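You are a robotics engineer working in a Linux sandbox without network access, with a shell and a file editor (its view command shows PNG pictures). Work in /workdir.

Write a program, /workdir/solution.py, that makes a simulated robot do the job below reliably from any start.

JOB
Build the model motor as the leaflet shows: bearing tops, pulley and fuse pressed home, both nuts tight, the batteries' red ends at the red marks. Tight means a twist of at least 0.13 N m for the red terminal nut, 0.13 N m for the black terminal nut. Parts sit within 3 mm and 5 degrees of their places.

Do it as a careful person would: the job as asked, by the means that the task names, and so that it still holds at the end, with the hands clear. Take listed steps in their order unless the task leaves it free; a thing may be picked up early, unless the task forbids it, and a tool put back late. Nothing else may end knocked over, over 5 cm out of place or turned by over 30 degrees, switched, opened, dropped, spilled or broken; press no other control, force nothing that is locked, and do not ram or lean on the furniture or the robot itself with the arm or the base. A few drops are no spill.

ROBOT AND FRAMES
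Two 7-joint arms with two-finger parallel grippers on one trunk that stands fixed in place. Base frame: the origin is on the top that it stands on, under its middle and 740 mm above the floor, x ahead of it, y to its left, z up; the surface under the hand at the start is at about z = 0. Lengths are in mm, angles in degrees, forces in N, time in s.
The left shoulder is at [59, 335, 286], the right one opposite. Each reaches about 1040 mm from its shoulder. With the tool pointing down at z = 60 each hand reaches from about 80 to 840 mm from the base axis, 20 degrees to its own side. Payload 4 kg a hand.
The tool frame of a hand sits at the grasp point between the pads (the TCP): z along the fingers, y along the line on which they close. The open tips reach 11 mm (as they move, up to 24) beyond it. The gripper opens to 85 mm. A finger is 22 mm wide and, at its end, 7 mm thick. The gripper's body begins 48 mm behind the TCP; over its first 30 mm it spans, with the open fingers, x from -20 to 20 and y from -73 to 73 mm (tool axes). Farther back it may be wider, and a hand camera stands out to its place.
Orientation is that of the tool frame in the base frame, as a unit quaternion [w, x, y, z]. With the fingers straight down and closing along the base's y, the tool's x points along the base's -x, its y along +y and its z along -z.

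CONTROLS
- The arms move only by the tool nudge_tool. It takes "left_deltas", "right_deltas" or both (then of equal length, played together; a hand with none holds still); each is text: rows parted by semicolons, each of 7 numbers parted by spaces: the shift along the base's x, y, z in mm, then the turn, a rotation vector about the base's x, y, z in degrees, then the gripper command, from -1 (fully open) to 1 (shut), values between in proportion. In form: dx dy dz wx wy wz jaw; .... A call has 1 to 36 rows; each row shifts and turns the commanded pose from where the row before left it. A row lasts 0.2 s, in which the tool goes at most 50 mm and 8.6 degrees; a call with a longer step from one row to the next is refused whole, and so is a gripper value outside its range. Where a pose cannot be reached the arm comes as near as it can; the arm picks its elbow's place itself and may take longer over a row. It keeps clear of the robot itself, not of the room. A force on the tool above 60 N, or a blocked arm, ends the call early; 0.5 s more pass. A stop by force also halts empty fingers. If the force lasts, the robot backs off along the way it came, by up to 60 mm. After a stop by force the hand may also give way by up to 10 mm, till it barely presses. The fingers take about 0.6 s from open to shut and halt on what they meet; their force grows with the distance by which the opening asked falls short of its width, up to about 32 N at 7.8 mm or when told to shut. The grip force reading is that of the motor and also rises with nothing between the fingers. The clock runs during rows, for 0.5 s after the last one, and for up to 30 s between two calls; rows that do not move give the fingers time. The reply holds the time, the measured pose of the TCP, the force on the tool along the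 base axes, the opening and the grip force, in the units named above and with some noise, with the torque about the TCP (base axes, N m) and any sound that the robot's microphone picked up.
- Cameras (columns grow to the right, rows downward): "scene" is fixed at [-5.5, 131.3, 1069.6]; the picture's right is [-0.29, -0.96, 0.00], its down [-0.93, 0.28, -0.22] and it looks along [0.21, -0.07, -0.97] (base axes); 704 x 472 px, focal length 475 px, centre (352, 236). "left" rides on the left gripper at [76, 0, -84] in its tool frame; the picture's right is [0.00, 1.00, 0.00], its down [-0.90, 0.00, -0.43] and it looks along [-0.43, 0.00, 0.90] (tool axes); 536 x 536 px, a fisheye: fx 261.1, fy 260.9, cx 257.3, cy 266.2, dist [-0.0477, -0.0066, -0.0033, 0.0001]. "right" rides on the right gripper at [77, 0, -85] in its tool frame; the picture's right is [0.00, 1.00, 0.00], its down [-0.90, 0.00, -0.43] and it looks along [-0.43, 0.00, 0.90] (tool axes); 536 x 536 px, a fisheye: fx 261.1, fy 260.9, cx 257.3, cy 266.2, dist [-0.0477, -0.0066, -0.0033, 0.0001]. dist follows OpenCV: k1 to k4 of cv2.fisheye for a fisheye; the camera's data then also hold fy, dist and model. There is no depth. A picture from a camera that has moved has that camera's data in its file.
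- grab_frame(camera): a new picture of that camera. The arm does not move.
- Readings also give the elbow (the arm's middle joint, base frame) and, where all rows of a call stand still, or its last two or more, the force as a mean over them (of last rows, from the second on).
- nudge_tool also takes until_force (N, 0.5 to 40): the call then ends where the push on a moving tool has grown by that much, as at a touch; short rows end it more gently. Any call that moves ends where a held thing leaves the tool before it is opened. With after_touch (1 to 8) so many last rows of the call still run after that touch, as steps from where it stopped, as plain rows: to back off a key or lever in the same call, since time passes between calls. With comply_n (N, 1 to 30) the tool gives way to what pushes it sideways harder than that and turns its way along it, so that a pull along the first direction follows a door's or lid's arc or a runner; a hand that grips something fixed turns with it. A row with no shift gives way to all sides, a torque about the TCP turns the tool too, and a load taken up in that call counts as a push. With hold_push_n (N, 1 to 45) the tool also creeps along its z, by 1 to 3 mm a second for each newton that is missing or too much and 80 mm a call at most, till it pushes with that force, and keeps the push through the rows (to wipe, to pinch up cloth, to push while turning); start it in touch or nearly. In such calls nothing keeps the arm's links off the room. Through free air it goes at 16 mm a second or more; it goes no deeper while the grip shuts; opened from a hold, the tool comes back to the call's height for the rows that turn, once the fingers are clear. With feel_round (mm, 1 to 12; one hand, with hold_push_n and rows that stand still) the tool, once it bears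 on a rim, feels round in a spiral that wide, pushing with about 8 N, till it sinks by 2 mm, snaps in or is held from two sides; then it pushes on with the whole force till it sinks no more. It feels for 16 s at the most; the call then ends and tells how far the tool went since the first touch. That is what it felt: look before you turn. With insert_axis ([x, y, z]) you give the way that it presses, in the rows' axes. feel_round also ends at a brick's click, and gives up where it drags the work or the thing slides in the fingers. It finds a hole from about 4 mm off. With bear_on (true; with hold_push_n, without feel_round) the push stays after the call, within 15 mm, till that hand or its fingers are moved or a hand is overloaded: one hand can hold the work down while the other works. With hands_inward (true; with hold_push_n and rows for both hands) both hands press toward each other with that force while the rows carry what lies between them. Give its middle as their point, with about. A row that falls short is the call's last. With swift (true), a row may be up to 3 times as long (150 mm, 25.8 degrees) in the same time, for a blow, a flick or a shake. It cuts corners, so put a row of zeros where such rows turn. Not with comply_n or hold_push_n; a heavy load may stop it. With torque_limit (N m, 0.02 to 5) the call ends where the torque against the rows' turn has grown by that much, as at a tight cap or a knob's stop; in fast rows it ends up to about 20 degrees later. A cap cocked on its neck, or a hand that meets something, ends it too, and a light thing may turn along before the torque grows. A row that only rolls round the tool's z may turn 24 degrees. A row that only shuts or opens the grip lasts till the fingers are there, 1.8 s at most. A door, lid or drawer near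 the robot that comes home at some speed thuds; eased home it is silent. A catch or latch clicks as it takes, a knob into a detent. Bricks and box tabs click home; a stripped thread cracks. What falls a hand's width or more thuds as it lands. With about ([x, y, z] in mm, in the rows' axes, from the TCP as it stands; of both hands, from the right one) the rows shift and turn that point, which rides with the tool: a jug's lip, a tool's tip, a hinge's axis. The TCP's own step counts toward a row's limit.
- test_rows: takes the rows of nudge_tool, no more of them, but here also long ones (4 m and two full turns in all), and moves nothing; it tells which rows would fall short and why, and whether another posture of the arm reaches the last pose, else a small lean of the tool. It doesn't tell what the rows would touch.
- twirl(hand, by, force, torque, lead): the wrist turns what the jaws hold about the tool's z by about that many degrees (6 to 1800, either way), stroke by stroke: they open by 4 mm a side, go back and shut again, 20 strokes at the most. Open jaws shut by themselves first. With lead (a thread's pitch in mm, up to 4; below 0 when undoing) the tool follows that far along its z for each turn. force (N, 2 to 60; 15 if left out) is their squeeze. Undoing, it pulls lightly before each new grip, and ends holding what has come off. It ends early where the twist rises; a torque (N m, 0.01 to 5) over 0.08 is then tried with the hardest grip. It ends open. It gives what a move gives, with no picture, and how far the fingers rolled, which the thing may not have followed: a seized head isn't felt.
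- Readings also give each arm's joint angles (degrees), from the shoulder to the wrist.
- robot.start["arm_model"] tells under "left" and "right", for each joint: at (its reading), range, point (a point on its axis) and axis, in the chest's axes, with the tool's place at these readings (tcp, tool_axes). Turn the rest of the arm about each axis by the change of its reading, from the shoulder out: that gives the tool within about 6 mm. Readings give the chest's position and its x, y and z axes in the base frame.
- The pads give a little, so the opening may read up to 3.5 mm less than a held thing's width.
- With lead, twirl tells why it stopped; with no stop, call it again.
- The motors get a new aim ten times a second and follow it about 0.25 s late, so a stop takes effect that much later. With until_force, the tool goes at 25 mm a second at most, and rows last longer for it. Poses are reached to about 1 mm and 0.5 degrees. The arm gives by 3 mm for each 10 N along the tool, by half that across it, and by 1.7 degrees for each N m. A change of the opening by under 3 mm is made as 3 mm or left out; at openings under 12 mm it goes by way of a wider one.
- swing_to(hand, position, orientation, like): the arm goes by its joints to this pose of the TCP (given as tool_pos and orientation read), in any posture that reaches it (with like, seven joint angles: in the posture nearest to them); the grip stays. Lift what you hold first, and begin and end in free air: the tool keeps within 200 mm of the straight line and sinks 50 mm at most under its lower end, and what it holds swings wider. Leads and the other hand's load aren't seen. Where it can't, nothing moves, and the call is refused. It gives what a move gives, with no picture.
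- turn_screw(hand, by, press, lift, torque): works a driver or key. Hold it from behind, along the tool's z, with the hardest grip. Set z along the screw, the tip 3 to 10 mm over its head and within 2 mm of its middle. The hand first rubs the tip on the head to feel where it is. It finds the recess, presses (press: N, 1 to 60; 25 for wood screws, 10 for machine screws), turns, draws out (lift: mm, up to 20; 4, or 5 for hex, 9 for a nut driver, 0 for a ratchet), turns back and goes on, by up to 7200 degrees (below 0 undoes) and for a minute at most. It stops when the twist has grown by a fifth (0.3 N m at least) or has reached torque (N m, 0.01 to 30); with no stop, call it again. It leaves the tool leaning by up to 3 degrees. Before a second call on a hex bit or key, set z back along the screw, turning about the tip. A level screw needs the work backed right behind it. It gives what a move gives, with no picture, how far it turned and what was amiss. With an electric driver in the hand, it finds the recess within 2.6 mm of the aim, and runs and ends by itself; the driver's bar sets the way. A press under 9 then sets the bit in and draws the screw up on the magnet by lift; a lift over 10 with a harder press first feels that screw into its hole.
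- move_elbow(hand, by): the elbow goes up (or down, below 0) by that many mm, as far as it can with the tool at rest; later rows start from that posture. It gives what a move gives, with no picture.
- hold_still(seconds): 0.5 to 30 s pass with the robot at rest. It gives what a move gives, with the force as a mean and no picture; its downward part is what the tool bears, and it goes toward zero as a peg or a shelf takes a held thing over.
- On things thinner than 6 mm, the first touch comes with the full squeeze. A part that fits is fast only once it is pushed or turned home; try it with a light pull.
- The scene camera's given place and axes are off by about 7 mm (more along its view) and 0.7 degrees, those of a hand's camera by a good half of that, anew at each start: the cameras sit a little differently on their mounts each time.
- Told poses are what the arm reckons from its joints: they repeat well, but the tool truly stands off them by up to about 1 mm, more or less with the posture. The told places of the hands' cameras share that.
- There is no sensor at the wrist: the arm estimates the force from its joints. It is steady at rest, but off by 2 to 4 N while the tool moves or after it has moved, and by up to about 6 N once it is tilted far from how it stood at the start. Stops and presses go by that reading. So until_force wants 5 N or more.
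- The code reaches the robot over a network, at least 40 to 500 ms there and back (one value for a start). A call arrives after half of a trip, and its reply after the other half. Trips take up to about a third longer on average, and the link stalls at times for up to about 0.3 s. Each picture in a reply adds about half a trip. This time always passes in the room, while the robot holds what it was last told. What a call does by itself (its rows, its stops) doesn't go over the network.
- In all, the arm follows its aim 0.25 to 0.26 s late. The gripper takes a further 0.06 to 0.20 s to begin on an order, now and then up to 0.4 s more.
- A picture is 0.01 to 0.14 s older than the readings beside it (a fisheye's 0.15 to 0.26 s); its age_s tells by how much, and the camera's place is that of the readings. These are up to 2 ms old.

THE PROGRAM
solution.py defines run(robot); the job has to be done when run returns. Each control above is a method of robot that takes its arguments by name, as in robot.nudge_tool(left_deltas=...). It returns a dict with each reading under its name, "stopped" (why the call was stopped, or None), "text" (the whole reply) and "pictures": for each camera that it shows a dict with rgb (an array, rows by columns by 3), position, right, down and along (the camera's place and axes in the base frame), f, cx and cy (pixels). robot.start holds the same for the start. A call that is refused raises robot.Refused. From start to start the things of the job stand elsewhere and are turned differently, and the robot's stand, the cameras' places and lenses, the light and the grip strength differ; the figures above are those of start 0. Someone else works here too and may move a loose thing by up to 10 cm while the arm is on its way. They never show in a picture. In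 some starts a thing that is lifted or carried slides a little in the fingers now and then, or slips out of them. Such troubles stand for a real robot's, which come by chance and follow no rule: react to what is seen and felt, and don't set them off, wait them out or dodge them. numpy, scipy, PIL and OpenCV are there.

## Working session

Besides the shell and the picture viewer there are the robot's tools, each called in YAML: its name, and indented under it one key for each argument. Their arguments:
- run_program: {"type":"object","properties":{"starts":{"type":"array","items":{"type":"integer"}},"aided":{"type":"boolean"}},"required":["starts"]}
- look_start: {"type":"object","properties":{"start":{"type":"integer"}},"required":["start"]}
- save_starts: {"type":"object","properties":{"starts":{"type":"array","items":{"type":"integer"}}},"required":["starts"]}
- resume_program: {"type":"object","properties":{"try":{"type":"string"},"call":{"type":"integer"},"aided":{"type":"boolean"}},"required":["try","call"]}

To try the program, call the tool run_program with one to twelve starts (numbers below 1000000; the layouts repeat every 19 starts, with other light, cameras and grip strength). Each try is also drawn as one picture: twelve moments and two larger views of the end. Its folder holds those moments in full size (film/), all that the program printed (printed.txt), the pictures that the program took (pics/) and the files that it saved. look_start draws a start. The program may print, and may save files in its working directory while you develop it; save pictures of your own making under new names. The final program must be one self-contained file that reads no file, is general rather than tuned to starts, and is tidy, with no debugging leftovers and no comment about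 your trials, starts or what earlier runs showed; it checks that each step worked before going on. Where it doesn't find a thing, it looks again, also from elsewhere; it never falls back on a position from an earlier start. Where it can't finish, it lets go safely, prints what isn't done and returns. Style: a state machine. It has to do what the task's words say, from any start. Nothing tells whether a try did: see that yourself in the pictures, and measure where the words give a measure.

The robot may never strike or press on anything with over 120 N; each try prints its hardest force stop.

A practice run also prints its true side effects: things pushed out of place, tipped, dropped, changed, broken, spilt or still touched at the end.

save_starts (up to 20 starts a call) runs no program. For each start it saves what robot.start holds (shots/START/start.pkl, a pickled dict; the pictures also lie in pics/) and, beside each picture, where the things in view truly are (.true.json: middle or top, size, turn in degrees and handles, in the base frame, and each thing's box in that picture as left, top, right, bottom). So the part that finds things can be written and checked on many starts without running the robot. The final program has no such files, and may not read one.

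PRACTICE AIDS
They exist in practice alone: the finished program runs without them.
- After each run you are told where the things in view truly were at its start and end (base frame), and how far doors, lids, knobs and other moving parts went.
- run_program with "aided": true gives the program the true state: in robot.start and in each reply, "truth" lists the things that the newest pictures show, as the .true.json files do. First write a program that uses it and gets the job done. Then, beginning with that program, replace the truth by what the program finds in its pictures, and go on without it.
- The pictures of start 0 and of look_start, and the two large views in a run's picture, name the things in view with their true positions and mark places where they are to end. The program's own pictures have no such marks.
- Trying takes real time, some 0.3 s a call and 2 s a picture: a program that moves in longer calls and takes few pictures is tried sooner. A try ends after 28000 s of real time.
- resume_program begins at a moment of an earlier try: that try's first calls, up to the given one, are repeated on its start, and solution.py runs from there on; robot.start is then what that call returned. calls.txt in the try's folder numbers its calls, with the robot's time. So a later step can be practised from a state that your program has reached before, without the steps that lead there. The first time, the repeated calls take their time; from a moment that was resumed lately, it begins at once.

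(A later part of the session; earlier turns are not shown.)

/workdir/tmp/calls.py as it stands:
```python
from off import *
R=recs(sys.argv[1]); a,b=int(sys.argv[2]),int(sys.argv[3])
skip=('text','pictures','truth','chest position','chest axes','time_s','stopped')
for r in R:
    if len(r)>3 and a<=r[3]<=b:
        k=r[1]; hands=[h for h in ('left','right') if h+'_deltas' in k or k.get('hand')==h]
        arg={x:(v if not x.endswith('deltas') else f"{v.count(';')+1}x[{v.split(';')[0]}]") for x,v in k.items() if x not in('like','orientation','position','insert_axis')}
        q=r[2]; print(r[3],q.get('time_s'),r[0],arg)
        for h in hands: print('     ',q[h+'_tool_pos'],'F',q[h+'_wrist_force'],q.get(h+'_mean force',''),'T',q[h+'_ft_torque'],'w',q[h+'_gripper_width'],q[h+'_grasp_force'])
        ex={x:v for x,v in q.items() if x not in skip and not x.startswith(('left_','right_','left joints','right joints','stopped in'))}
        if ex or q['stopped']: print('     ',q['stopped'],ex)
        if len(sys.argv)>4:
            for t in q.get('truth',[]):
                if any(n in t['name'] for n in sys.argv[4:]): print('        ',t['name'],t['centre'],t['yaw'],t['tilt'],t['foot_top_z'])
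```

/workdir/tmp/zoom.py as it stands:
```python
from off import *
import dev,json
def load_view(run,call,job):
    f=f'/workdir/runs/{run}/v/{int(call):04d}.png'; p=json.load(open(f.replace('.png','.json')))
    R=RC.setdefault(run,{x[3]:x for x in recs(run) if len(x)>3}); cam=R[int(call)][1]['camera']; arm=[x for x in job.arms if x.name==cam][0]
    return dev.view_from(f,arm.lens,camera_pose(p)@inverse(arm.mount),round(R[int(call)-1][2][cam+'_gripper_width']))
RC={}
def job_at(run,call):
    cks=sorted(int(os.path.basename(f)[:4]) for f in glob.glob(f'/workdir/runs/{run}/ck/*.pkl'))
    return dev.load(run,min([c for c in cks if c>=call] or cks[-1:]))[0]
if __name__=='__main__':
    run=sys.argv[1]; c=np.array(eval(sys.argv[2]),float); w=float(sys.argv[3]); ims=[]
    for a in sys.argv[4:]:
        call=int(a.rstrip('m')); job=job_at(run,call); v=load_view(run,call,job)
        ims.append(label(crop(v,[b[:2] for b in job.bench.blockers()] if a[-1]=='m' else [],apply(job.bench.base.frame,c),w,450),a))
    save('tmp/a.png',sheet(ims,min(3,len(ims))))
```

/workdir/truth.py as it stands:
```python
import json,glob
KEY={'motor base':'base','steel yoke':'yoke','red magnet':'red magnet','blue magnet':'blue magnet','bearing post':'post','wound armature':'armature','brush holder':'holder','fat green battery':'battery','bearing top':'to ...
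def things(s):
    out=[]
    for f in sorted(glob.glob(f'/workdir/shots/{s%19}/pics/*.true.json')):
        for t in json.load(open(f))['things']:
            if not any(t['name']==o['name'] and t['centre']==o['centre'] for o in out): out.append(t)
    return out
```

```bash
cd /workdir && cp -r src tmp/src_v6 && cat src/h_room.py && cat src/j_grasp.py
```

```text
# ---------------------------------------------------------------------------
# Finding postures and ways that keep clear of the room
# ---------------------------------------------------------------------------

SWIVELS = np.array([0, 20, -20, 40, -40, 65, -65])
TRAVEL_HEIGHT, OWN_SPACE = 120.0, 570.0
LEAFLET_HALF, LEAFLET_LEAN = 210.0, 24.0
MAST = [(-0.2 * z, 0, z, 27) for z in range(110, 700, 45)]
SIGHT = turn(EY, -12) @ EZ


class Room:
    """The large obstacles: the table, the leaflet, the camera mast and the arms themselves."""

    def __init__(self, arms):
        self.arms = arms
        self.leaflet, self.leaflet_half = pose((445, 0, 0), turn(EY, LEAFLET_LEAN)), 1000.0
        self.sides, self.back = [-OWN_SPACE, OWN_SPACE], 620.0
        shoulders = [arm.kinematics.shoulder for arm in arms]
        self.fixed = np.array(MAST + [(x, y, z, 50) for x, y, _ in shoulders for z in range(105, 300, 35)])
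        pedestals = Shape([Cylinder(2, (0, 105), 57, "white", shoulder) for shoulder in shoulders], 5)
        self.feet = np.vstack([MAST_FOOT.cloud, pedestals.cloud])
        self.unreached = {arm: np.zeros((0, 7)) for arm in arms}

    def measure(self, views):
        """Find the table's edges and the leaflet's foot in the pictures."""
        grid = Grid((80, -1000), (760, 1000), 4)
        table, weights = grid.mosaic(views, 0, lambda v: v.likeness("table"))
        plain = cv2.morphologyEx(((table > 0.6) & (weights > 1e-3)).astype(np.uint8), cv2.MORPH_OPEN, np.ones((3, 3)))
        ys, xs = grid.places[0, plain.sum(0) > 12, 1], grid.places[plain.sum(1) > 12, 0, 0]
        if len(xs) and len(ys):
            self.sides = [min(ys[0] + 15, -OWN_SPACE), max(ys[-1] - 15, OWN_SPACE)]
            self.back = max(xs[-1] - 15, self.back)
        paper = grid.mosaic(views, 0, lambda v: v.likeness("cream"))[0] - table
        best, kernel = 0.6, Grid((-80, -260), (80, 260), grid.cell)
        for yaw in range(-12, 13):
            across, along, _ = np.moveaxis(kernel.points(0) @ turn(EZ, yaw), 2, 0)
            sheet = (across > 0) & (across < 20) & (np.abs(along) < LEAFLET_HALF)
            around = (np.abs(across) < 20) & (np.abs(along) < LEAFLET_HALF + 30) & ~sheet
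            match = cv2.filter2D(paper, -1, sheet / sheet.sum() - around / around.sum())
            match[(grid.places[..., 0] < 400) | (grid.places[..., 0] > self.back - 60)] = 0
            if match.max() > best:
                best, foot = match.max(), grid.points(0).reshape(-1, 3)[match.argmax()]
                self.leaflet = pose(foot, turn(EZ, yaw) @ turn(EY, LEAFLET_LEAN))
                self.leaflet_half = LEAFLET_HALF + 15

    def leeway(self, points):
        """How far points are from the leaflet and the walls."""
        local = apply(inverse(self.leaflet), points)
        leaflet = np.maximum(-local[..., 0], np.abs(local[..., 1]) - self.leaflet_half)
        walls_apart = np.minimum(points[..., 1] - self.sides[0], self.sides[1] - points[..., 1])
        return np.minimum(np.minimum(leaflet, walls_apart), self.back - points[..., 0])

    def other(self, arm):
        return self.arms[1 - self.arms.index(arm)]

    @lru_cache(None)
    def parked(self, arm):
        """Tool pose and joint angles of an arm that waits at its side."""
        out = OWN_SPACE - 100 - abs(arm.kinematics.shoulder[1])
        place = arm.kinematics.shoulder * (1, 1, 0) + (np.sqrt(300 ** 2 - out ** 2), out * arm.side, 330)
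        tool = pose(place, downward(180))
        return tool, arm.kinematics.postures(tool, 0)[0]

    def clearance(self, arm, joints, other_joints=None):
        """For each row of joint angles, the least distance to the large obstacles."""
        other = self.other(arm)
        centres, radii = arm.spheres(joints)
        theirs, their_radii = other.spheres(self.parked(other)[1] if other_joints is None else other_joints)
        least = np.minimum((self.leeway(centres) - radii).min(1), (centres[:, 13:, 2] - radii[13:] - 40).min(1))
        for mine, balls in ((slice(None, -5), self.fixed), (slice(13, -5), np.array([(25, 0, 75, 55)])),
                            (slice(None), np.column_stack([theirs[0], their_radii]))):
            distances = cdist(centres[:, mine].reshape(-1, 3), balls[:, :3]) - balls[:, 3]
            least = np.minimum(least, (distances.min(1).reshape(len(centres), -1) - radii[mine]).min(1))
        return least

    def strain(self, arm, joints, other_joints=None):
        """A cost for postures near a joint's limit or an obstacle, with a straight elbow or wrist, with
        the wrist bent back and aside, behind the mast, or like one to which no way was found; inf if unusable."""
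        slack = arm.kinematics.slack(joints).min(1)
        clear = self.clearance(arm, joints, other_joints)
        cost = (2 * np.maximum(1 - slack / 15, 0) + np.maximum(1 - clear / 40, 0) * 2
                + np.maximum(1 - np.abs(joints[:, [1, 5]]).max(1) / 25, 0)
                + np.maximum(1 - np.abs(joints[:, 5]) / 15, 0) * 0.7 + np.maximum(1 - joints[:, 3] / 45, 0) * 4
                + (joints[:, 5] < 10) * np.maximum(np.abs(joints[:, 4]) - 50, 0) / 25
                + np.maximum(joints[:, 0] - 105, 0) / 10
                + 4 * (cdist(joints, self.unreached[arm], "chebyshev") < 30).sum(1))
        return np.where((slack > 3) & (clear > 6), cost, np.inf)

    def raised(self, arm, tool):
        return shifted(tool, EZ * max(TRAVEL_HEIGHT - arm.lowest(tool), 0))

    def postures(self, arm, tools, other_joints=None):
        """For each tool pose the best joint angles and their cost; the way up from it counts too."""
        highs = np.repeat([self.raised(arm, tool) for tool in tools], len(SWIVELS), 0)
        swivels = np.tile(SWIVELS, len(tools))
        joints = arm.kinematics.postures(np.repeat(tools, len(SWIVELS), 0), swivels)
        cost = np.full(len(joints), np.inf)
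        good = np.flatnonzero(np.isfinite(joints).all(1))
        if len(good):
            cost[good] = self.strain(arm, joints[good], other_joints) + np.abs(swivels[good]) / 90
            good = np.flatnonzero(np.isfinite(cost))
        if len(good):
            high, error = arm.kinematics.follow(joints[good], highs[good], 4)
            cost[good] += np.where(error < 1, 0.3 * self.strain(arm, high, other_joints), np.inf)
        best = cost.reshape(len(tools), -1).argmin(1) + np.arange(len(tools)) * len(SWIVELS)
        return joints[best], cost[best]

    def can_back(self, arm, joints, tool, distance):
        """Whether the arm, in about this posture, reaches a pose and one further back along the fingers."""
        joints, error = arm.kinematics.follow([joints, joints], [tool, backed(tool, distance)], 4)
        return error.max() < 1 and np.isfinite(self.strain(arm, joints)).all()

    def swing_is_clear(self, arm, start, end):
        path = np.linspace(start, end, 25)
        tools = arm.kinematics.forward(path)[0]
        places = tools[:, :3, 3]
        clear = self.clearance(arm, path, self.other(arm).joints)
        at_ends = clear[[0, -1]].min()
        return (min(arm.lowest(tool) for tool in tools) > TRAVEL_HEIGHT - 15
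                and clear.min() > min(18, at_ends - 0.3 * abs(at_ends) - 1)
                and places[:, 2].min() > places[[0, -1], 2].min() - 40
                and np.linalg.norm(places - np.linspace(places[0], places[-1], 25), axis=1).max() < 180)

    def ways(self, arm, start, end):
        """Chains of postures that lead from start to end, the shorter ones first."""
        yield [end]
        if start[5] < 0:
            for lift in (10, 0, 18, 25, 35):
                yield [start + (0, -lift, 0, 0, 0, 22 - start[5], 0), end]
        tools = arm.kinematics.forward([start, end])[0]
        middle = arm.kinematics.forward((start + end) / 2)[0][0]
        places = [middle[:3, 3], tools[:, :3, 3].mean(0), *tools[:, :3, 3],
                  arm.kinematics.shoulder + (280, -60 * arm.side, -80)]
        for rise, place, rotation in itertools.product((40, 120, 220), places, (middle, tools[0], tools[1])):
            via, cost = self.postures(arm, [pose(place + EZ * rise, rotation[:3, :3])], self.other(arm).joints)
            if np.isfinite(cost[0]):
                yield [via[0], end]
        chance, folded = np.random.default_rng(0), np.array([0, -1, 0, 1, 0, 0, 0])
        for spread in np.linspace(5, 40, 400):
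            vias = np.linspace(start, end, 6)[[1, 4]] + spread * (chance.normal(size=(2, 7)) + folded)
            if (self.strain(arm, vias, self.other(arm).joints) < 1.5).all():
                yield [*vias, end]

    def swing(self, arm, joints):
        """Swing from where the arm is in free air to a posture in free air; failing that, from nearer home."""
        for _ in range(3):
            start = arm.joints
            clear = (way for way in self.ways(arm, start, joints)
                     if all(self.swing_is_clear(arm, a, b) for a, b in zip([arm.joints] + way, way)))
            for way in itertools.islice(clear, 5):
                with suppress(Refusal):
                    for via in way:
                        arm.swing(arm.kinematics.forward(via)[0][0], via)
                    return
            if np.abs(arm.joints - start).max() > 5 or not self.draw_back(arm):
                break
        self.unreached[arm] = np.vstack([self.unreached[arm], joints])
        raise Refusal(f"there is no free way for the {arm.name} arm")

    def draw_back(self, arm):
        """Slide a raised hand a little way toward its parking place; tells whether there was room to."""
        way = self.parked(arm)[0][:3, 3] - arm.tool[:3, 3]
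        tool = self.raised(arm, shifted(arm.tool, 60 * unit(way) + 20 * EZ))
        joints, error = arm.kinematics.follow(arm.joints, tool, 5)
        free = error[0] < 1 and np.isfinite(self.strain(arm, joints, self.other(arm).joints)[0])
        trace('draw back', free)
        if free:
            arm.slide(tool)
        return free

    def rise(self, arm):
        """Lift a hand to the travel height; where its joints give out, the tool is turned more upright."""
        if any(hand_clearance(shifted(arm.tool, z * EZ), round(arm.width), MAST_FOOT.cloud) < 0 for z in (25, 50, 75)):
            arm.slide(backed(arm.tool, 45))
        for share in (0, 0.4, 1):
            with suppress(Overreach):
                if arm.lowest(arm.tool) < TRAVEL_HEIGHT - 2:
                    arm.slide(self.raised(arm, uprighted(arm.tool, share)))
                return
        raise Trouble(f"the {arm.name} hand cannot be lifted")

    def is_parked(self, arm):
        return gap(arm.tool, self.parked(arm)[0])[0] < 10

    def park(self, arm):
        if not self.is_parked(arm):
            self.rise(arm)
            self.swing(arm, self.parked(arm)[1])

    def travel(self, arm, tool, joints, alone=True):
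        """Up, across and down to a tool pose, with the other arm out of the way."""
        if alone:
            self.park(self.other(arm))
        self.rise(arm)
        self.swing(arm, arm.kinematics.follow(joints, self.raised(arm, tool), 5)[0][0])
        if arm.lowest(tool) < TRAVEL_HEIGHT - 2:
            arm.slide(tool)

    def viewpoints(self, arm, point, distance, rotations):
        """(cost, tool pose, joint angles) for each way to look at a point, the cheapest first."""
        tools = [pose(point - rotation @ (distance * SIGHT + arm.mount[:3, 3]), rotation) for rotation in rotations]
        joints, costs = self.postures(arm, tools)
        found = [(cost + np.abs(q - arm.joints).max() / 150 + slope(-tool[:3, :3] @ SIGHT) / 20, tool, q)
                 for cost, tool, q in zip(costs, tools, joints) if np.isfinite(cost)]
        return sorted(found, key=lambda entry: entry[0])


# ---------------------------------------------------------------------------
# Choosing a grasp that suits both the place where a part lies and the place where it goes
# ---------------------------------------------------------------------------

# A bearing is one orientation of the tool in a part's frame, with many places for the TCP.
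Bearing = namedtuple("Bearing", "rotation width places costs")
Stand = namedtuple("Stand", "frame opening joints")
Plan = namedtuple("Plan", "cost arm grasp width pick place")

HOVER, STEEPEST, AMPLE = 45.0, 68.0, 6.0


def clearances(rotation, places, width, points):
    """The hand's distance from the points, up to AMPLE, for TCP places in the plane between its pads."""
    local, shifts = (points - places[0]) @ rotation, (places - places[0]) @ rotation
    x, y, z = local[:, 0], np.abs(local[:, 1]), local[:, 2]
    (x0, _, z0), (x1, _, z1) = shifts.min(0) - AMPLE, shifts.max(0) + AMPLE
    least = np.full(len(places), AMPLE)
    for low, high in hand_boxes(round(2 * width) / 2):
        near = ((z < high[2] + z1) & (z > low[2] + z0) & (y > low[1] - AMPLE) & (y < high[1] + AMPLE)
                & (x < high[0] + x1) & (x > low[0] + x0))
        if near.any():
            middle, half = (low + high) / 2, (high - low) / 2
            out = np.maximum(np.abs(x[near] - middle[0] - shifts[:, :1]) - half[0],
                             np.abs(z[near] - middle[2] - shifts[:, 2:]) - half[2])
            least = np.minimum(least, np.maximum(out, np.abs(y[near] - middle[1]) - half[1]).min(1))
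    return least


@lru_cache(None)
def bearings(kind):
    """The ways to hold a part, costed by how firm each is."""
    found = []
    for (axis, *bounds, basis, toll), sign, angle in itertools.product(kind.grips, BOTH, np.arange(0, 360, 7.5)):
        (low, high), centre = np.array(bounds, float).T, kind.shape.skin[0].mean(0) @ basis
        middle, width = (low + high) / 2, high[axis] - low[axis]
        face = np.array(list(itertools.product(
            *([middle[k]] if k == axis else ticks(low[k], high[k], (high - low).max() / 20) for k in range(3)))))
        y = sign * np.eye(3)[axis]
        rotation = axes(y, turn(y, angle) @ np.roll(y, 1))
        x, _, z = ((face - middle) @ rotation).T
        offset, depth = (a.reshape(-1, 1) for a in np.meshgrid(
            np.linspace(-1, 1, 17) * (x.max() + 7), np.geomspace(2.6, min(np.ptp(z) + 8, 22), 16)))
        inside = np.minimum(PAD_HALF_WIDTH - np.abs(x - offset), z.min() + depth - z)
        share = (inside > 0) / np.maximum((inside > 0).sum(1, keepdims=True), 1)
        touch = share @ face
        spread = np.sqrt(np.maximum(share @ (face ** 2).sum(1) - (touch ** 2).sum(1), 0))
        deepest = ((z.min() + depth - z) * (inside > 0)).max(1)
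        costs = ((2.5 + 0.12 * np.linalg.norm((touch - centre)[:, :2], axis=1)) / (spread + 0.5)
                 + 0.025 * np.abs(share @ x - offset[:, 0]) + np.maximum(6 - inside.max(1), 0) / 8
                 + 1.5 * np.maximum(1 - deepest / 16, 0) ** 2 + 0.002 * depth[:, 0] + max(width - 60, 0) / 40)
        places = middle + np.hstack([offset, 0 * offset, z.min() + depth - fingertip(width)]) @ rotation.T
        rotation, places = basis @ rotation, places @ basis.T
        usable = (inside.max(1) > 2) & (clearances(rotation, places, width + 2, kind.shape.cloud) > 0)
        if usable.any():
            found.append(Bearing(rotation, width, places[usable], costs[usable] + toll))
    return found


class Station:
    """One end of a carry: the frames that the part may have there, and what is in the way.

    path lists where the open hand is on its way there, each as a distance back along its fingers
    and a shift; coaxial asks for a tool that stands on the part's upright axis."""

    def __init__(self, room, frames, floor, points, clutter, plays, path, coaxial=False):
        self.room, self.frames, self.floor, self.coaxial = room, np.array(frames), floor, coaxial
        self.points, self.clutter, self.plays, self.path = points, clutter, plays, path

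    def leaning(self, bearing):
        """For each frame, a cost for a tool that does not point straight down; inf if it leans too far."""
        camera_side, closing, fingers = (self.frames[:, 2, :3] @ bearing.rotation).T
        lean = np.degrees(np.arccos(np.clip(-fingers, -1, 1)))
        cost = 0.8 * (lean / 45) ** 2 + lean / 300 + 4 * np.abs(closing) + 0.3 * np.maximum(-camera_side, 0)
        return np.where((lean < (3 if self.coaxial else STEEPEST)) & (np.abs(closing) < 0.45), cost, np.inf)

    def nearness(self, frame, bearing):
        """For each place of a bearing, a cost for nearness to other things, and the best opening."""
        rotation, places = frame[:3, :3] @ bearing.rotation, apply(frame, bearing.places)
        lowest = (hand_corners(bearing.width) @ rotation[2]).min() + places[:, 2] - self.floor
        usable = (lowest > 0.6) & ((np.hypot(*bearing.places[:, :2].T) < 0.5) | (not self.coaxial))
        shut = clearances(rotation, places, bearing.width, self.points)
        swept = np.vstack([self.points] + [self.points + back * rotation[:, 2] - shift for back, shift in self.path])
        openings, costs = np.minimum(bearing.width + np.array(self.plays), FULL_OPENING), []
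        for rank, opening in enumerate(openings):
            clear = np.minimum(shut, clearances(rotation, places, opening, swept))
            low = np.minimum(*(clearances(rotation, places, w, self.clutter) for w in (bearing.width, opening)))
            cost = (1.2 * (1 - clear / AMPLE) ** 2 + 1.5 * np.clip(1 - low / 2, 0, 2.5)
                    + 0.1 * np.maximum(2.5 - lowest, 0) + 0.15 * rank)
            costs.append(np.where(usable & (clear > 0.6), cost, np.inf))
        return np.min(costs, 0), openings[np.argmin(costs, 0)]

    def stands(self, bearing, arms, limit):
        """For each arm: the least cost at each place of a bearing, and the stand that gives it."""
        leaning = self.leaning(bearing)
        frames, leaning = self.frames[leaning < limit], leaning[leaning < limit]
        tools = frames @ pose(bearing.places[bearing.costs.argmin()], bearing.rotation)
        known, result = {}, {}
        for arm in arms if len(frames) else []:
            joints, strain = self.room.postures(arm, tools)
            least = leaning + 0.5 * strain
            costs, stands = np.full(len(bearing.costs), np.inf), np.full(len(bearing.costs), None)
            for i in np.argsort(least):
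                if least[i] >= min(limit, (costs + bearing.costs - bearing.costs.min()).min() + 0.2):
                    break
                if i not in known:
                    known[i] = self.nearness(frames[i], bearing)
                for k in np.flatnonzero(least[i] + known[i][0] < costs):
                    costs[k], stands[k] = least[i] + known[i][0][k], Stand(frames[i], known[i][1][k], joints[i])
            if np.isfinite(costs).any():
                result[arm] = costs, stands
        return result


def plan_carry(kind, source, target, arms, limit=np.inf):
    """The cheapest plan to take a part from one station to another, or None."""
    options = [(b.costs.min(), source.leaning(b).min(), target.leaning(b).min(), b) for b in bearings(kind)]
    best = None
    for hold, lean_here, lean_there, bearing in sorted(options, key=lambda option: sum(option[:3])):
        if hold + lean_here + lean_there >= limit:
            break
        there = target.stands(bearing, arms, limit - hold - lean_here)
        for arm, (costs, picks) in source.stands(bearing, list(there), limit - hold - lean_there).items():
            total = bearing.costs + costs + there[arm][0]
            k = total.argmin()
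            grasp, ends = pose(bearing.places[k], bearing.rotation), (picks[k], there[arm][1][k])
            if total[k] < limit and all(source.room.can_back(arm, end.joints, end.frame @ grasp, back)
                                        for end, back in zip(ends, (HOVER, 15))):
                best, limit = Plan(total[k], arm, grasp, bearing.width, *ends), total[k] - 0.02
    return best


def pick_station(bench, part, clutter=NOTHING):
    """Where a part lies: the hand comes straight down, then along its fingers."""
    path = [(HOVER / 2, 0), (HOVER, 0), (HOVER, 30 * EZ)]
    return Station(bench.room, part.kind.variants(part.frame), max(part.kind.foot(part.frame), 0),
                   np.vstack([bench.obstacles(part.middle, 230, part), part.bumps]), clutter, (14, 8), path)


def seat_station(bench, step, part):
    """Where a part goes on the motor: it comes along the step's way, and the hand leaves backward."""
    way, goal = bench.way(step), bench.goal(step)
    path = [(25, 0), (0, -(step.depth + 8) * way)]
    return Station(bench.room, step.kind.spins(shifted(goal, -step.drop * way)), 2.0,
                   bench.obstacles(goal[:3, 3], 230, part), NOTHING, (7,), path, step.finish == "tighten")


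def table_station(bench, part, frames, floor=0.5):
    """A free spot where a part may be set down in one of the given frames."""
    spot = apply(frames[0], part.kind.shape.middle)
    return Station(bench.room, frames, floor, bench.obstacles(spot, 230, part), NOTHING, (10,), [(HOVER, 0)])


def lying(kind, rest, spot):
    """The frames of a part that rests on a spot, turned any way."""
    frames = []
    for alike in kind.alike:
        if all(slope((rest @ alike[:3, :3])[2], frame[2, :3]) > 1 for frame in frames):
            frames += [kind.resting(turn(EZ, yaw) @ rest, spot) @ alike for yaw in range(0, 360, 15)]
    return frames


def layings(bench, part):
    """Lists of frames for a part on free spots: as it may be stood, and as it lies now."""
    kind, square = part.kind, part.kind.steadied(part.frame, 40)
    rests = list(kind.stands)
    if square is not None and all(gap(kind.nearest(frame, square), square)[1] > 20
                                  for rest in rests for frame in lying(kind, rest, (0, 0, 0))):
        rests.append(square[:3, :3])
    return [lying(kind, rest, spot) for rest, spot in itertools.product(rests, bench.free_spots(part))]


def stops(bench, part, target, limit):
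    """Stations on the table from which a part can be carried to a target, with the cost of that."""
    kind = part.kind
    for frames in layings(bench, part):
        for _ in range(2):
            plan = frames and plan_carry(kind, table_station(bench, part, frames), target, bench.room.arms, limit)
            if not plan:
                break
            apart = np.array([gap(kind.nearest(frame, plan.pick.frame), plan.pick.frame)[1] for frame in frames])
            trace('stop', np.round(frames[0][2, :3]), np.round(frames[0][:2, 3]), round(plan.cost, 2))
            yield plan.cost, table_station(bench, part, list(itertools.compress(frames, apart < 5)))
            frames = list(itertools.compress(frames, apart > 20))


def plan_route(bench, part, source, seat, toll):
    """The first carry on a part's cheapest way to its seat, and whether it ends there.

    The part may be set down on the table up to twice, at a toll, to be taken anew. If even so
    there is no way, any carry to a free spot will do for a start, even if the fingers land first."""
    def risk(cost):
        return share * cost + 1.5 * max(cost - 5.5, 0)

    targets, best, least = [(0.0, seat)], None, np.inf
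    for share, enough in ((1.0, 3.2), (0.6, 5.6), (0.6, np.inf)):
        for ahead, target in targets:
            plan = plan_carry(part.kind, source, target, bench.room.arms, (least - ahead) / share)
            trace('first', round(ahead, 2), plan and round(plan.cost, 2))
            if plan is not None and ahead + risk(plan.cost) < least:
                best, least = (plan, target is seat), ahead + risk(plan.cost) - 0.1
        if least < np.inf and best[0].cost < enough or enough == np.inf:
            break
        targets = sorted(((ahead + risk(cost) + toll, stop) for ahead, target in targets[:1]
                          for cost, stop in stops(bench, part, target, (least - ahead - toll - 0.3) / share)),
                         key=lambda entry: entry[0])
    if least < np.inf:
        return best
    plans = (plan_carry(part.kind, source, table_station(bench, part, frames, floor), bench.room.arms)
             for frames in layings(bench, part) for floor in (0.5, -7))
    return next(filter(None, plans), None), False
```

```bash
cd /workdir && ls runs/055_start147/ck | tr '\n' ' '; ./lg 055_start147 700 900 'inhand|colour|steady' | cut -c1-220 | head -120
```

```text
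0000_001.pkl 0079_002.pkl 0101_003.pkl 0101_004.pkl 0106_005.pkl 0106_006.pkl 0112_007.pkl 0119_008.pkl 0124_009.pkl 0131_010.pkl 0142_011.pkl 0142_012.pkl 0147_013.pkl 0147_014.pkl 0153_015.pkl 0160_016.pkl 0165_017.pkl 0171_018.pkl 0179_019.pkl 0179_020.pkl 0183_021.pkl 0183_022.pkl 0189_023.pkl 0196_024.pkl 0201_025.pkl 0208_026.pkl 0216_027.pkl 0216_028.pkl 0222_029.pkl 0222_030.pkl 0228_031.pkl 0235_032.pkl 0240_033.pkl 0249_034.pkl 0259_035.pkl 0259_036.pkl 0264_037.pkl 0264_038.pkl 0270_039.pkl 0277_040.pkl 0282_041.pkl 0294_042.pkl 0304_043.pkl 0304_044.pkl 0309_045.pkl 0309_046.pkl 0316_047.pkl 0324_048.pkl 0329_049.pkl 0336_050.pkl 0344_051.pkl 0344_052.pkl 0350_053.pkl 0350_054.pkl 0356_055.pkl 0363_056.pkl 0368_057.pkl 0378_058.pkl 0386_059.pkl 0386_060.pkl 0391_061.pkl 0391_062.pkl 0397_063.pkl 0404_064.pkl 0409_065.pkl 0416_066.pkl 0424_067.pkl 0424_068.pkl 0438_069.pkl 0438_070.pkl 0446_071.pkl 0453_072.pkl 0463_073.pkl 0463_074.pkl 0470_075.pkl 0470_076.pkl 0476_077.pkl 0483_078.pkl 0488_079.pkl 0495_080.pkl 0503_081.pkl 0503_082.pkl 0513_083.pkl 0521_084.pkl 0521_085.pkl 0526_086.pkl 0526_087.pkl 0532_088.pkl 0539_089.pkl 0544_090.pkl 0554_091.pkl 0565_092.pkl 0565_093.pkl 0572_094.pkl 0572_095.pkl 0578_096.pkl 0585_097.pkl 0590_098.pkl 0596_099.pkl 0607_100.pkl 0607_101.pkl 0612_102.pkl 0612_103.pkl 0620_104.pkl 0627_105.pkl 0633_106.pkl 0639_107.pkl 0647_108.pkl 0647_109.pkl 0659_110.pkl 0667_111.pkl 0667_112.pkl 0671_113.pkl 0671_114.pkl 0677_115.pkl 0684_116.pkl 0689_117.pkl 0695_118.pkl 0703_119.pkl 0703_120.pkl 0714_121.pkl 0723_122.pkl 0723_123.pkl 0727_124.pkl 0727_125.pkl 0734_126.pkl 0743_127.pkl 0752_128.pkl 0752_129.pkl 0758_130.pkl 0758_131.pkl 0765_132.pkl 0774_133.pkl 0781_134.pkl 0792_135.pkl 0793_136.pkl 0802_137.pkl 0802_138.pkl 0808_139.pkl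 0809_140.pkl 1343_141.pkl 1343_142.pkl 1349_143.pkl 1349_144.pkl 1355_145.pkl 1356_146.pkl 1455_147.pkl 1455_148.pkl 1470_149.pkl 1471_150.pkl 2007_151.pkl 2007_152.pkl 2023_153.pkl 2024_154.pkl 2530_155.pkl 2530_156.pkl 2546_157.pkl 2548_158.pkl 3054_159.pkl 3054_160.pkl 3069_161.pkl 3069_162.pkl 3075_163.pkl 3082_164.pkl 3091_165.pkl 3091_166.pkl 3108_167.pkl 3108_168.pkl 3114_169.pkl 3123_170.pkl 3131_171.pkl 3131_172.pkl 3137_173.pkl 3137_174.pkl 3145_175.pkl 3153_176.pkl 3154_177.pkl 3154_178.pkl 3154_179.pkl 3160_180.pkl 3161_181.pkl 3175_182.pkl 3175_183.pkl 3180_184.pkl 3180_185.pkl 3186_186.pkl 3195_187.pkl 3201_188.pkl 3212_189.pkl 3223_190.pkl 3223_191.pkl 3230_192.pkl 3230_193.pkl 3236_194.pkl 3243_195.pkl 3248_196.pkl 3254_197.pkl 3265_198.pkl 3265_199.pkl 3270_200.pkl 3270_201.pkl 3277_202.pkl 3284_203.pkl 3290_204.pkl 3296_205.pkl 3307_206.pkl 3307_207.pkl 3321_208.pkl 703 base 0.74 [0.07 0.15 0.11] 0.4
703 check black nut [(0.49, 0.8), (0.58, 1.0), (0.59, 1.1), (0.62, 2.4), (0.57, 1.9), (0.61, 1.7), (0.56, 0.8)] [0.8 0.2 4. ]
703 == choose black nut
703 == tighten black nut
707 base 0.65 [-0.02 -0.43 0.26] 0.6
711 twirl 890.0 None [306.8 -18.5 89.2] 28.5
712 twirl 864.0 the twist at the wrist rose to the torque asked for [307.4 -19.1 88.5] 28.5
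713 twirl 2.0 the twist at the wrist rose to the torque asked for [307. -19. 88.3] 28.5
714 == verify black nut
723 base 0.71 [-0.45 0.17 -0.23] 0.4
723 check black nut [(0.64, 0.1), (0.66, 0.7), (0.66, 0.6), (0.72, 2.6), (0.61, 1.7), (0.65, 1.7), (0.63, 1.2)] [ 0. -0. -0.]
723 == choose black nut
723 == sight fuse
727 refind (0.83, ([312.1, 337.2, 8.9]), ([1.7, 7.6]), 5.7)
727 == prepare fuse
727 first 0.0 5.02
727 stop [0. 0. 1.] [ 135. -115.] 1.27
727 stop [0. 0. 1.] [ 135. -115.] 1.27
727 stop [0. 0. 1.] [ 426. -103.] 1.27
727 stop [0. 0. 1.] [ 426. -103.] 1.43
727 stop [0. 0. 1.] [ 276. -127.] 1.27
727 stop [0. 0. 1.] [ 276. -127.] 1.27
727 first 2.07 4.65
727 first 2.07 None
727 first 2.07 None
727 first 2.07 None
727 first 2.07 None
727 first 2.23 None
727 plan left 4.65 18.8 33 [60, 30] [ 0. 19.5 21.8] STAGE
727 == approach fuse
734 refind (0.83, ([312.1, 337.4, 8.8]), ([1.1, 6.2]), 4.6)
734 == pick fuse
738 touched [-1.2 0.3 0.6] 7.99 4.90
740 closed 19.2 18.8 [-0.4 0.4 0.2]
742 grasp 0.62 [-0.61 0.5 -0.01]
743 == set_down fuse
748 hold 0.74 0.46 0.13 0.16 -0.3
750 set 0.42
752 == choose fuse
752 == sight fuse
758 refind (0.81, ([ 119.1, -111.5, 4.8]), ([19.9, 90.1]), 1.7)
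758 == prepare fuse
758 first 0.0 5.81
758 stop [0. 0. 1.] [ 426. -103.] 1.27
758 stop [0. 0. 1.] [ 426. -103.] 1.43
758 stop [0. 0. 1.] [ 222. -121.] 1.27
758 stop [0. 0. 1.] [ 222. -121.] 1.27
758 stop [0. 0. 1.] [117. 59.] 1.27
758 stop [0. 0. 1.] [117. 59.] 1.27
758 first 3.07 None
758 first 3.07 None
758 first 3.07 None
758 first 3.07 None
758 first 3.07 None
758 first 3.23 None
758 stop [0. 0. 1.] [ 426. -103.] 0.61
758 stop [0. 0. 1.] [ 426. -103.] 0.77
758 stop [0. 0. 1.] [ 222. -121.] 0.61
758 stop [0. 0. 1.] [ 222. -121.] 0.61
758 stop [0. 0. 1.] [117. 59.] 0.61
758 stop [0. 0. 1.] [117. 59.] 0.61
758 first 5.23 None
758 first 5.23 None
758 first 5.23 None
758 first 5.23 None
758 first 5.23 None
758 first 5.33 None
758 plan left 5.81 18.8 33 [53, 38] [ 0. -21.3 21.1] 
758 == approach fuse
765 refind (0.92, ([ 119. , -111.3, 3.6]), ([0.6, 0.7]), 0.5)
765 == pick fuse
769 touched [-1.5 0. 0.4] 6.17 -0.15
771 closed 18.9 18.8 [-0.6 0.1 -0.3]
773 grasp 0.73 [-0.38 -0. 0.01]
774 == carry fuse
779 hold 0.63 0.14 0.13 -0.1
779 base 0.68 [-0.11 -0.36 0.33] 0.7
781 == insert fuse
783 hold 0.65 0.48 0.29 -0.1
783 base 0.55 [ 0.13 -0.97 0.42] 1.2
784 lined [ 0.7 -0.35 -0.67]
788 felt (0, 0) -1.0 [-0.6 0.1]
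790 pushed (0, 0) [-0.72 -0.1 -4.47] []
792 TROUBLE the part would not go in
792 == recover fuse
793 == set_down fuse
796 hold 0.06 0.05 0.09 5.4
799 set -2.36
802 == choose fuse
802 == sight fuse
808 refind (0.37, ([ 135.7, -114.1, 9.5]), ([ 5.8, 178.9]), -0.0)
808 TROUBLE the part is not where it was
808 == recover fuse
809 == take_stock fuse
809 stock [] ['fuse']
823 search 2.5 []
823 search 16.0 []
823 stock [] ['fuse']
842 search 2.5 []
842 search 16.0 []
842 stock [] ['fuse']
858 search 2.5 [('fuse', 0.47, ([ 338., -499., 9.]))]
858 search 16.0 [('fuse', 0.47, ([ 338., -499., 9.]))]
858 stock [('fuse', 0.47, ([ 338., -499., 9.]))] []
870 search 2.5 []
870 search 16.0 []
870 search 2.5 [('fuse', 0.47, ([ 338., -499., 9.]))]
870 search 16.0 [('fuse', 0.47, ([ 338., -499., 9.]))]
870 stock [('fuse', 0.47, ([ 338., -499., 9.]))] []
881 search 2.5 [('fuse', 0.46, ([ 225., -479., 4.]))]
881 search 16.0 [('fuse', 0.46, ([ 225., -479., 4.]))]
881 search 2.5 [('fuse', 0.47, ([ 338., -499., 9.]))]
881 search 16.0 [('fuse', 0.47, ([ 338., -499., 9.]))]
881 stock [('fuse', 0.47, ([ 338., -499., 9.]))] []
891 search 2.5 [('fuse', 0.37, ([ 224., -479., 2.]))]
891 search 16.0 [('fuse', 0.37, ([ 224., -479., 2.]))]
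891 search 2.5 [('fuse', 0.47, ([ 338., -499., 9.]))]
891 search 16.0 [('fuse', 0.47, ([ 338., -499., 9.]))]
891 stock [('fuse', 0.47, ([ 338., -499., 9.]))] []
```

```bash
cd /workdir && cat tmp/zw.py; ./py tmp/calls.py 055_start147 752 810 | grep grab; cat tmp/off.py
```

```text
# zoom at world points: run:call:x,y,z ... first arg width
from off import *
sys.path.insert(0,'/workdir/tmp')
from zoom import load_view,job_at
w=float(sys.argv[1]); ims=[]
for a in sys.argv[2:]:
    run,call,c=a.split(':'); m=call[-1]=='m'; call=int(call.rstrip('m')); job=job_at(run,call); v=load_view(run,call,job)
    ims.append(label(crop(v,[b[:2] for b in job.bench.blockers()] if m else [],np.array(eval(c),float),w,360),a[4:]))
save('tmp/a.png',sheet(ims,min(4,len(ims))))
758 None grab_frame {'camera': 'left'}
765 None grab_frame {'camera': 'left'}
773 None grab_frame {'camera': 'left'}
779 None grab_frame {'camera': 'left'}
783 None grab_frame {'camera': 'left'}
796 None grab_frame {'camera': 'left'}
808 None grab_frame {'camera': 'left'}cat: tmp/off.py: No such file or directory
```

```bash
cd /workdir && cat off.py; ./py tmp/zw.py 50 055_start147:758m:119,-111,4 055_start147:758:119,-111,4 055_start147:765:119,-111,4 055_start147:727:312,337,8 055_start147:734:312,337,8 055_start147:808:135,-114,9 055_start147:808m:135,-114,9
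```

```text
"""offline helpers"""
import sys,glob,pickle,time,os; sys.path.insert(0,'/workdir')
from core import *
import core
from dev import records
from truth import things,KEY
RUNS=[os.path.basename(d) for d in sorted(glob.glob('/workdir/runs/009_*')+glob.glob('/workdir/runs/010_*'))]
KINDS={'yoke':YOKE,'red magnet':RED_MAGNET,'blue magnet':BLUE_MAGNET,'post':POST,'armature':ARMATURE,'holder':HOLDER,'battery':BATTERY,'top':TOP,'pulley':PULLEY,'red nut':RED_NUT,'black nut':BLACK_NUT}
def recs(run):
    f=open(f'/workdir/runs/{run}/rec.pkl','rb'); out=[]
    while True:
        try: out.append(pickle.load(f))
        except (EOFError,pickle.UnpicklingError): return out
def views(run,with_start=False):
    R=recs(run); st=R[0][2]; lens={n:Lens() for n in ('left','right','scene')}; out=[]; last=st
    mount={n:inverse(tool_pose(st,n))@camera_pose(st['pictures'][n]) for n in ('left','right')}
    for i,(name,k,r) in enumerate(R):
        if not isinstance(r,dict): continue
        if 'left_gripper_width' in r: last=r
        if name=='start' and not with_start: continue
        for cam,p in (r.get('pictures') or {}).items():
            if cam=='scene': v=View(p,lens[cam])
            else: v=View(p,lens[cam],[(hand_shape(round(last[cam+'_gripper_width'])),camera_pose(p)@inverse(mount[cam]),1.0)])
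            v.name=cam; v.call=i; out.append(v)
    return out
def true_frame(t):
    if t['name']=='motor base': return pose((*t['centre'][:2],0),turn(EZ,t['yaw']))
    k=KINDS[KEY[t['name']]]; R=turn(EZ,t['yaw'])
    return pose(np.array(t['centre'])-R@k.shape.middle,R)
def save(n,im): cv2.imwrite(n,np.ascontiguousarray(np.clip(im,0,255).astype(np.uint8)[:,:,::-1]))
def crop(v,items,centre,w=60,n=240):
    """zoomed picture round a point with outlines of (shape,frame) items"""
    c=v.project(np.array(centre,float)); half=w/2*v.focal[0]/np.linalg.norm(np.array(centre)-v.eye); s=n/2/half
    M=np.array([[s,0,n/2-s*c[0]],[0,s,n/2-s*c[1]]]); im=cv2.warpAffine(v.image,M,(n,n),flags=cv2.INTER_CUBIC).clip(0,255).astype(np.uint8)
    for j,(shape,frame) in enumerate(items):
        p=Contour(shape,frame,v).point
        if len(p):
            for q in (v.project(apply(frame,p))-c)*s+n/2: cv2.circle(im,(int(q[0]*16),int(q[1]*16)),10,[(255,0,255),(0,255,255),(255,255,0)][j%3],-1,cv2.LINE_AA,4)
    return im
def sheet(ims,cols):
    ims=list(ims); ims+=[np.zeros_like(ims[0])]*(-len(ims)%cols)
    return np.vstack([np.hstack(ims[i:i+cols]) for i in range(0,len(ims),cols)])
def label(im,t):
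    im=np.ascontiguousarray(im); cv2.putText(im,t,(3,12),0,0.4,(0,0,0),3); cv2.putText(im,t,(3,12),0,0.4,(255,255,0),1); return im
def cviews(run):
    HE=pickle.load(open('/workdir/tmp/he.pkl','rb')); V=[v for v in views(run,True) if v.name!='scene']
    for v in V: v.lens.correction=HE[run,v.name]
    return V,HE[run,'left','base']
R10=[r for r in RUNS if r.startswith('010')]
import json
def pviews(run,widths={}):
    """views from the runner's own pics, by picture number"""
    lens={n:Lens() for n in ('left','right')}; out={}
    st=pickle.load(open(sorted(glob.glob('/workdir/shots/*/start.pkl'))[0],'rb'))
    for f in glob.glob(f'/workdir/runs/{run}/pics/*.png'):
        n,cam=os.path.basename(f)[:-4].split('_')
        if cam=='scene': continue
        p=json.load(open(f[:-3]+'json')); p['rgb']=cv2.imread(f)[:,:,::-1]
        mount=inverse(tool_pose(st,cam))@camera_pose(st['pictures'][cam])
        v=View(p,lens[cam],[(hand_shape(widths.get(int(n),85)),camera_pose(p)@inverse(mount),1.0)]); v.name=cam; v.n=int(n); out[int(n)]=v
    return dict(sorted(out.items()))
```

View /workdir/tmp/a.png

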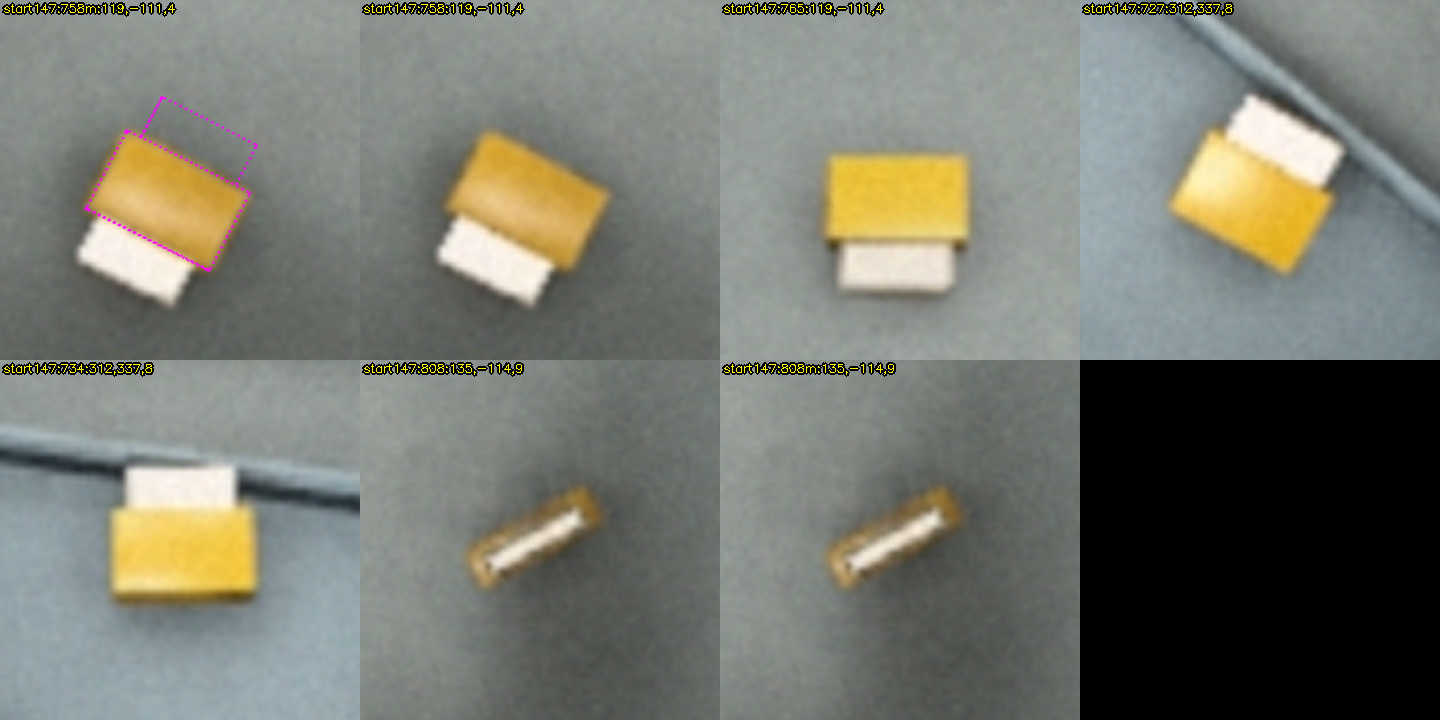

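```bash
cd /workdir && cat dev.py | head -150; ls -d runs/*/ck | wc -l; df -h /workdir | tail -1; nproc
```

```text
import sys,pickle,time,json,os,glob,traceback,io,zlib
import numpy as np
class Rec:
    """robot wrapper that records every call"""
    def __init__(s,robot,n=0):
        s._r=robot; s.start=robot.start; s.Refused=robot.Refused; s.n=n; s.f=open('log.txt','w'); s.rec=open('rec.pkl','wb'); s.t0=time.time(); s.last=robot.start
        pickle.dump(('start',{},robot.start),s.rec)
    def log(s,*a):
        with np.printoptions(suppress=True,precision=2,legacy='1.25'): print(f'[{s.n} {time.time()-s.t0:.0f}s]',*a,file=s.f,flush=True)
    def __getattr__(s,name):
        if name.startswith('_'): raise AttributeError(name)
        def f(**k):
            try: r=getattr(s._r,name)(**k)
            except s.Refused as e:
                s.log('REFUSED',name,e); pickle.dump((name,k,('refused',str(e))),s.rec); raise
            s.n+=1
            q=r
            if r.get('pictures'): q=dict(r,pictures={c:dict(p,rgb=None) for c,p in r['pictures'].items()})
            pickle.dump((name,k,q,s.n),s.rec); s.rec.flush(); s.last=r
            return r
        return f
def kinds():
    import core
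    return {k.name:k for k in vars(core).values() if isinstance(k,core.Kind)}
class Pk(pickle.Pickler):
    def persistent_id(s,o):
        import core
        if isinstance(o,Rec): return ('robot',)
        if isinstance(o,core.Kind): return ('kind',o.name)
        if isinstance(o,core.Step): return ('step',o.name)
        if isinstance(o,core.View): return ('view',o.file,o.lens,o.blockers[0][1],o.width)
def view_from(file,lens,tool,width):
    import core,cv2
    p=json.load(open(file.replace('.png','.json'))); p['rgb']=cv2.imread(file)[:,:,::-1]
    v=core.View(p,lens,[(core.hand_shape(width),tool,1.0),(core.MAST_FOOT,np.eye(4),2.0)]); v.file=file; v.width=width; return v
class Un(pickle.Unpickler):
    def persistent_load(s,p):
        import core
        if p[0]=='robot': return s.robot
        if p[0]=='kind': return kinds()[p[1]]
        if p[0]=='step': return core.STEP[p[1]]
        if p[1] not in s.cache: s.cache[p[1]]=view_from(*p[1:])
        return s.cache[p[1]]
def load(run,call,robot=None):
    u=Un(open(sorted(glob.glob(f'/workdir/runs/{run}/ck/{call:04d}_*.pkl'))[0],'rb')); u.robot=robot; u.cache={}; job,name=u.load()
    if not hasattr(job.room,'unreached'): job.room.unreached={a:np.zeros((0,7)) for a in job.arms}
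    if not hasattr(job.bench,'beds'): job.bench.beds=__import__('core').BEDS[:1]
    if not hasattr(job.room,'feet'): n=__import__('core').Room(job.arms); job.room.feet,job.room.fixed=n.feet,n.fixed
    return job,name
def nearest(r,kind,point):
    from truth import KEY
    name={'bearing post':'post','brush holder':'holder','bearing top':'top'}.get(kind.name,kind.name)
    ts=[t for t in r.last.get('truth',[]) if KEY.get(t['name'])==name]
    return min(ts,key=lambda t:np.linalg.norm(point-t['centre']),default=None)
def main(robot,resume=None,state=None,hook=None):
    import core
    r=Rec(robot,resume[1] if resume else 0); os.makedirs('ck',exist_ok=True); os.makedirs('v',exist_ok=True); count=[0]
    look=core.Arm.look
    def look2(arm):
        import cv2
        v=look(arm); v.width=round(arm.width); v.file=os.path.abspath(f'v/{r.n:04d}.png'); p=r.last['pictures'][arm.name]
        cv2.imwrite(v.file,np.ascontiguousarray(p['rgb'][:,:,::-1])); json.dump({k:np.asarray(x).tolist() for k,x in p.items() if k!='rgb'},open(v.file.replace('.png','.json'),'w')); return v
    core.Arm.look=look2
    def trace(*a):
        if a[0]=='state':
            job,st=a[1:]; count[0]+=1
            Pk(open(f'ck/{r.n:04d}_{count[0]:03d}.pkl','wb')).dump((job,st.__name__)); r.log('==',st.__name__,job.step and job.step.name)
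            if hook: hook(job,st,r)
        elif a[0]=='read':
            if a[1].get('heard'): r.log('HEARD',a[1]['heard'])
        elif a[0]=='part':
            t=nearest(r,a[1].kind,a[1].middle)
            if t: r.log('  T part err',np.round(a[1].middle-t['centre'],1),'tilt',t['tilt'],round(core.slope(a[1].frame[:3,2])))
        elif a[0]=='inhand':
            job=a[1]; arm=job.plan.arm; k=job.part.kind; m=core.apply(job.held,k.shape.middle); t=nearest(r,k,core.apply(arm.tool,m))
            if t: r.log('  T inhand',np.round(core.apply(core.inverse(arm.tool),t['centre'])-m,1),'tilt',t['tilt'],round(core.slope((arm.tool@job.held)[:3,2])))
        elif a[0]=='aim': pass
        else: r.log(*a)
    core.trace=trace
    try:
        if resume:
            job,name=load(*resume,r)
            for arm in job.arms: arm.read(robot.start) if arm.name+'_tool_pos' in robot.start else None
            st=state(job,r) if state else getattr(job,name)
        else: job=core.Job(r); st=job.survey
        job.run(st)
    except StopIteration: r.log('stopped by hook')
    except Exception: r.log(traceback.format_exc()); print('EXCEPTION')
def records(run):
    f=open(glob.glob(f'/workdir/runs/{run}*/rec.pkl')[0],'rb'); out=[]
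    while True:
        try: out.append(pickle.load(f))
        except (EOFError,pickle.UnpicklingError): return out
130
/dev/vda        252G   54G   28G  67% /
2
```

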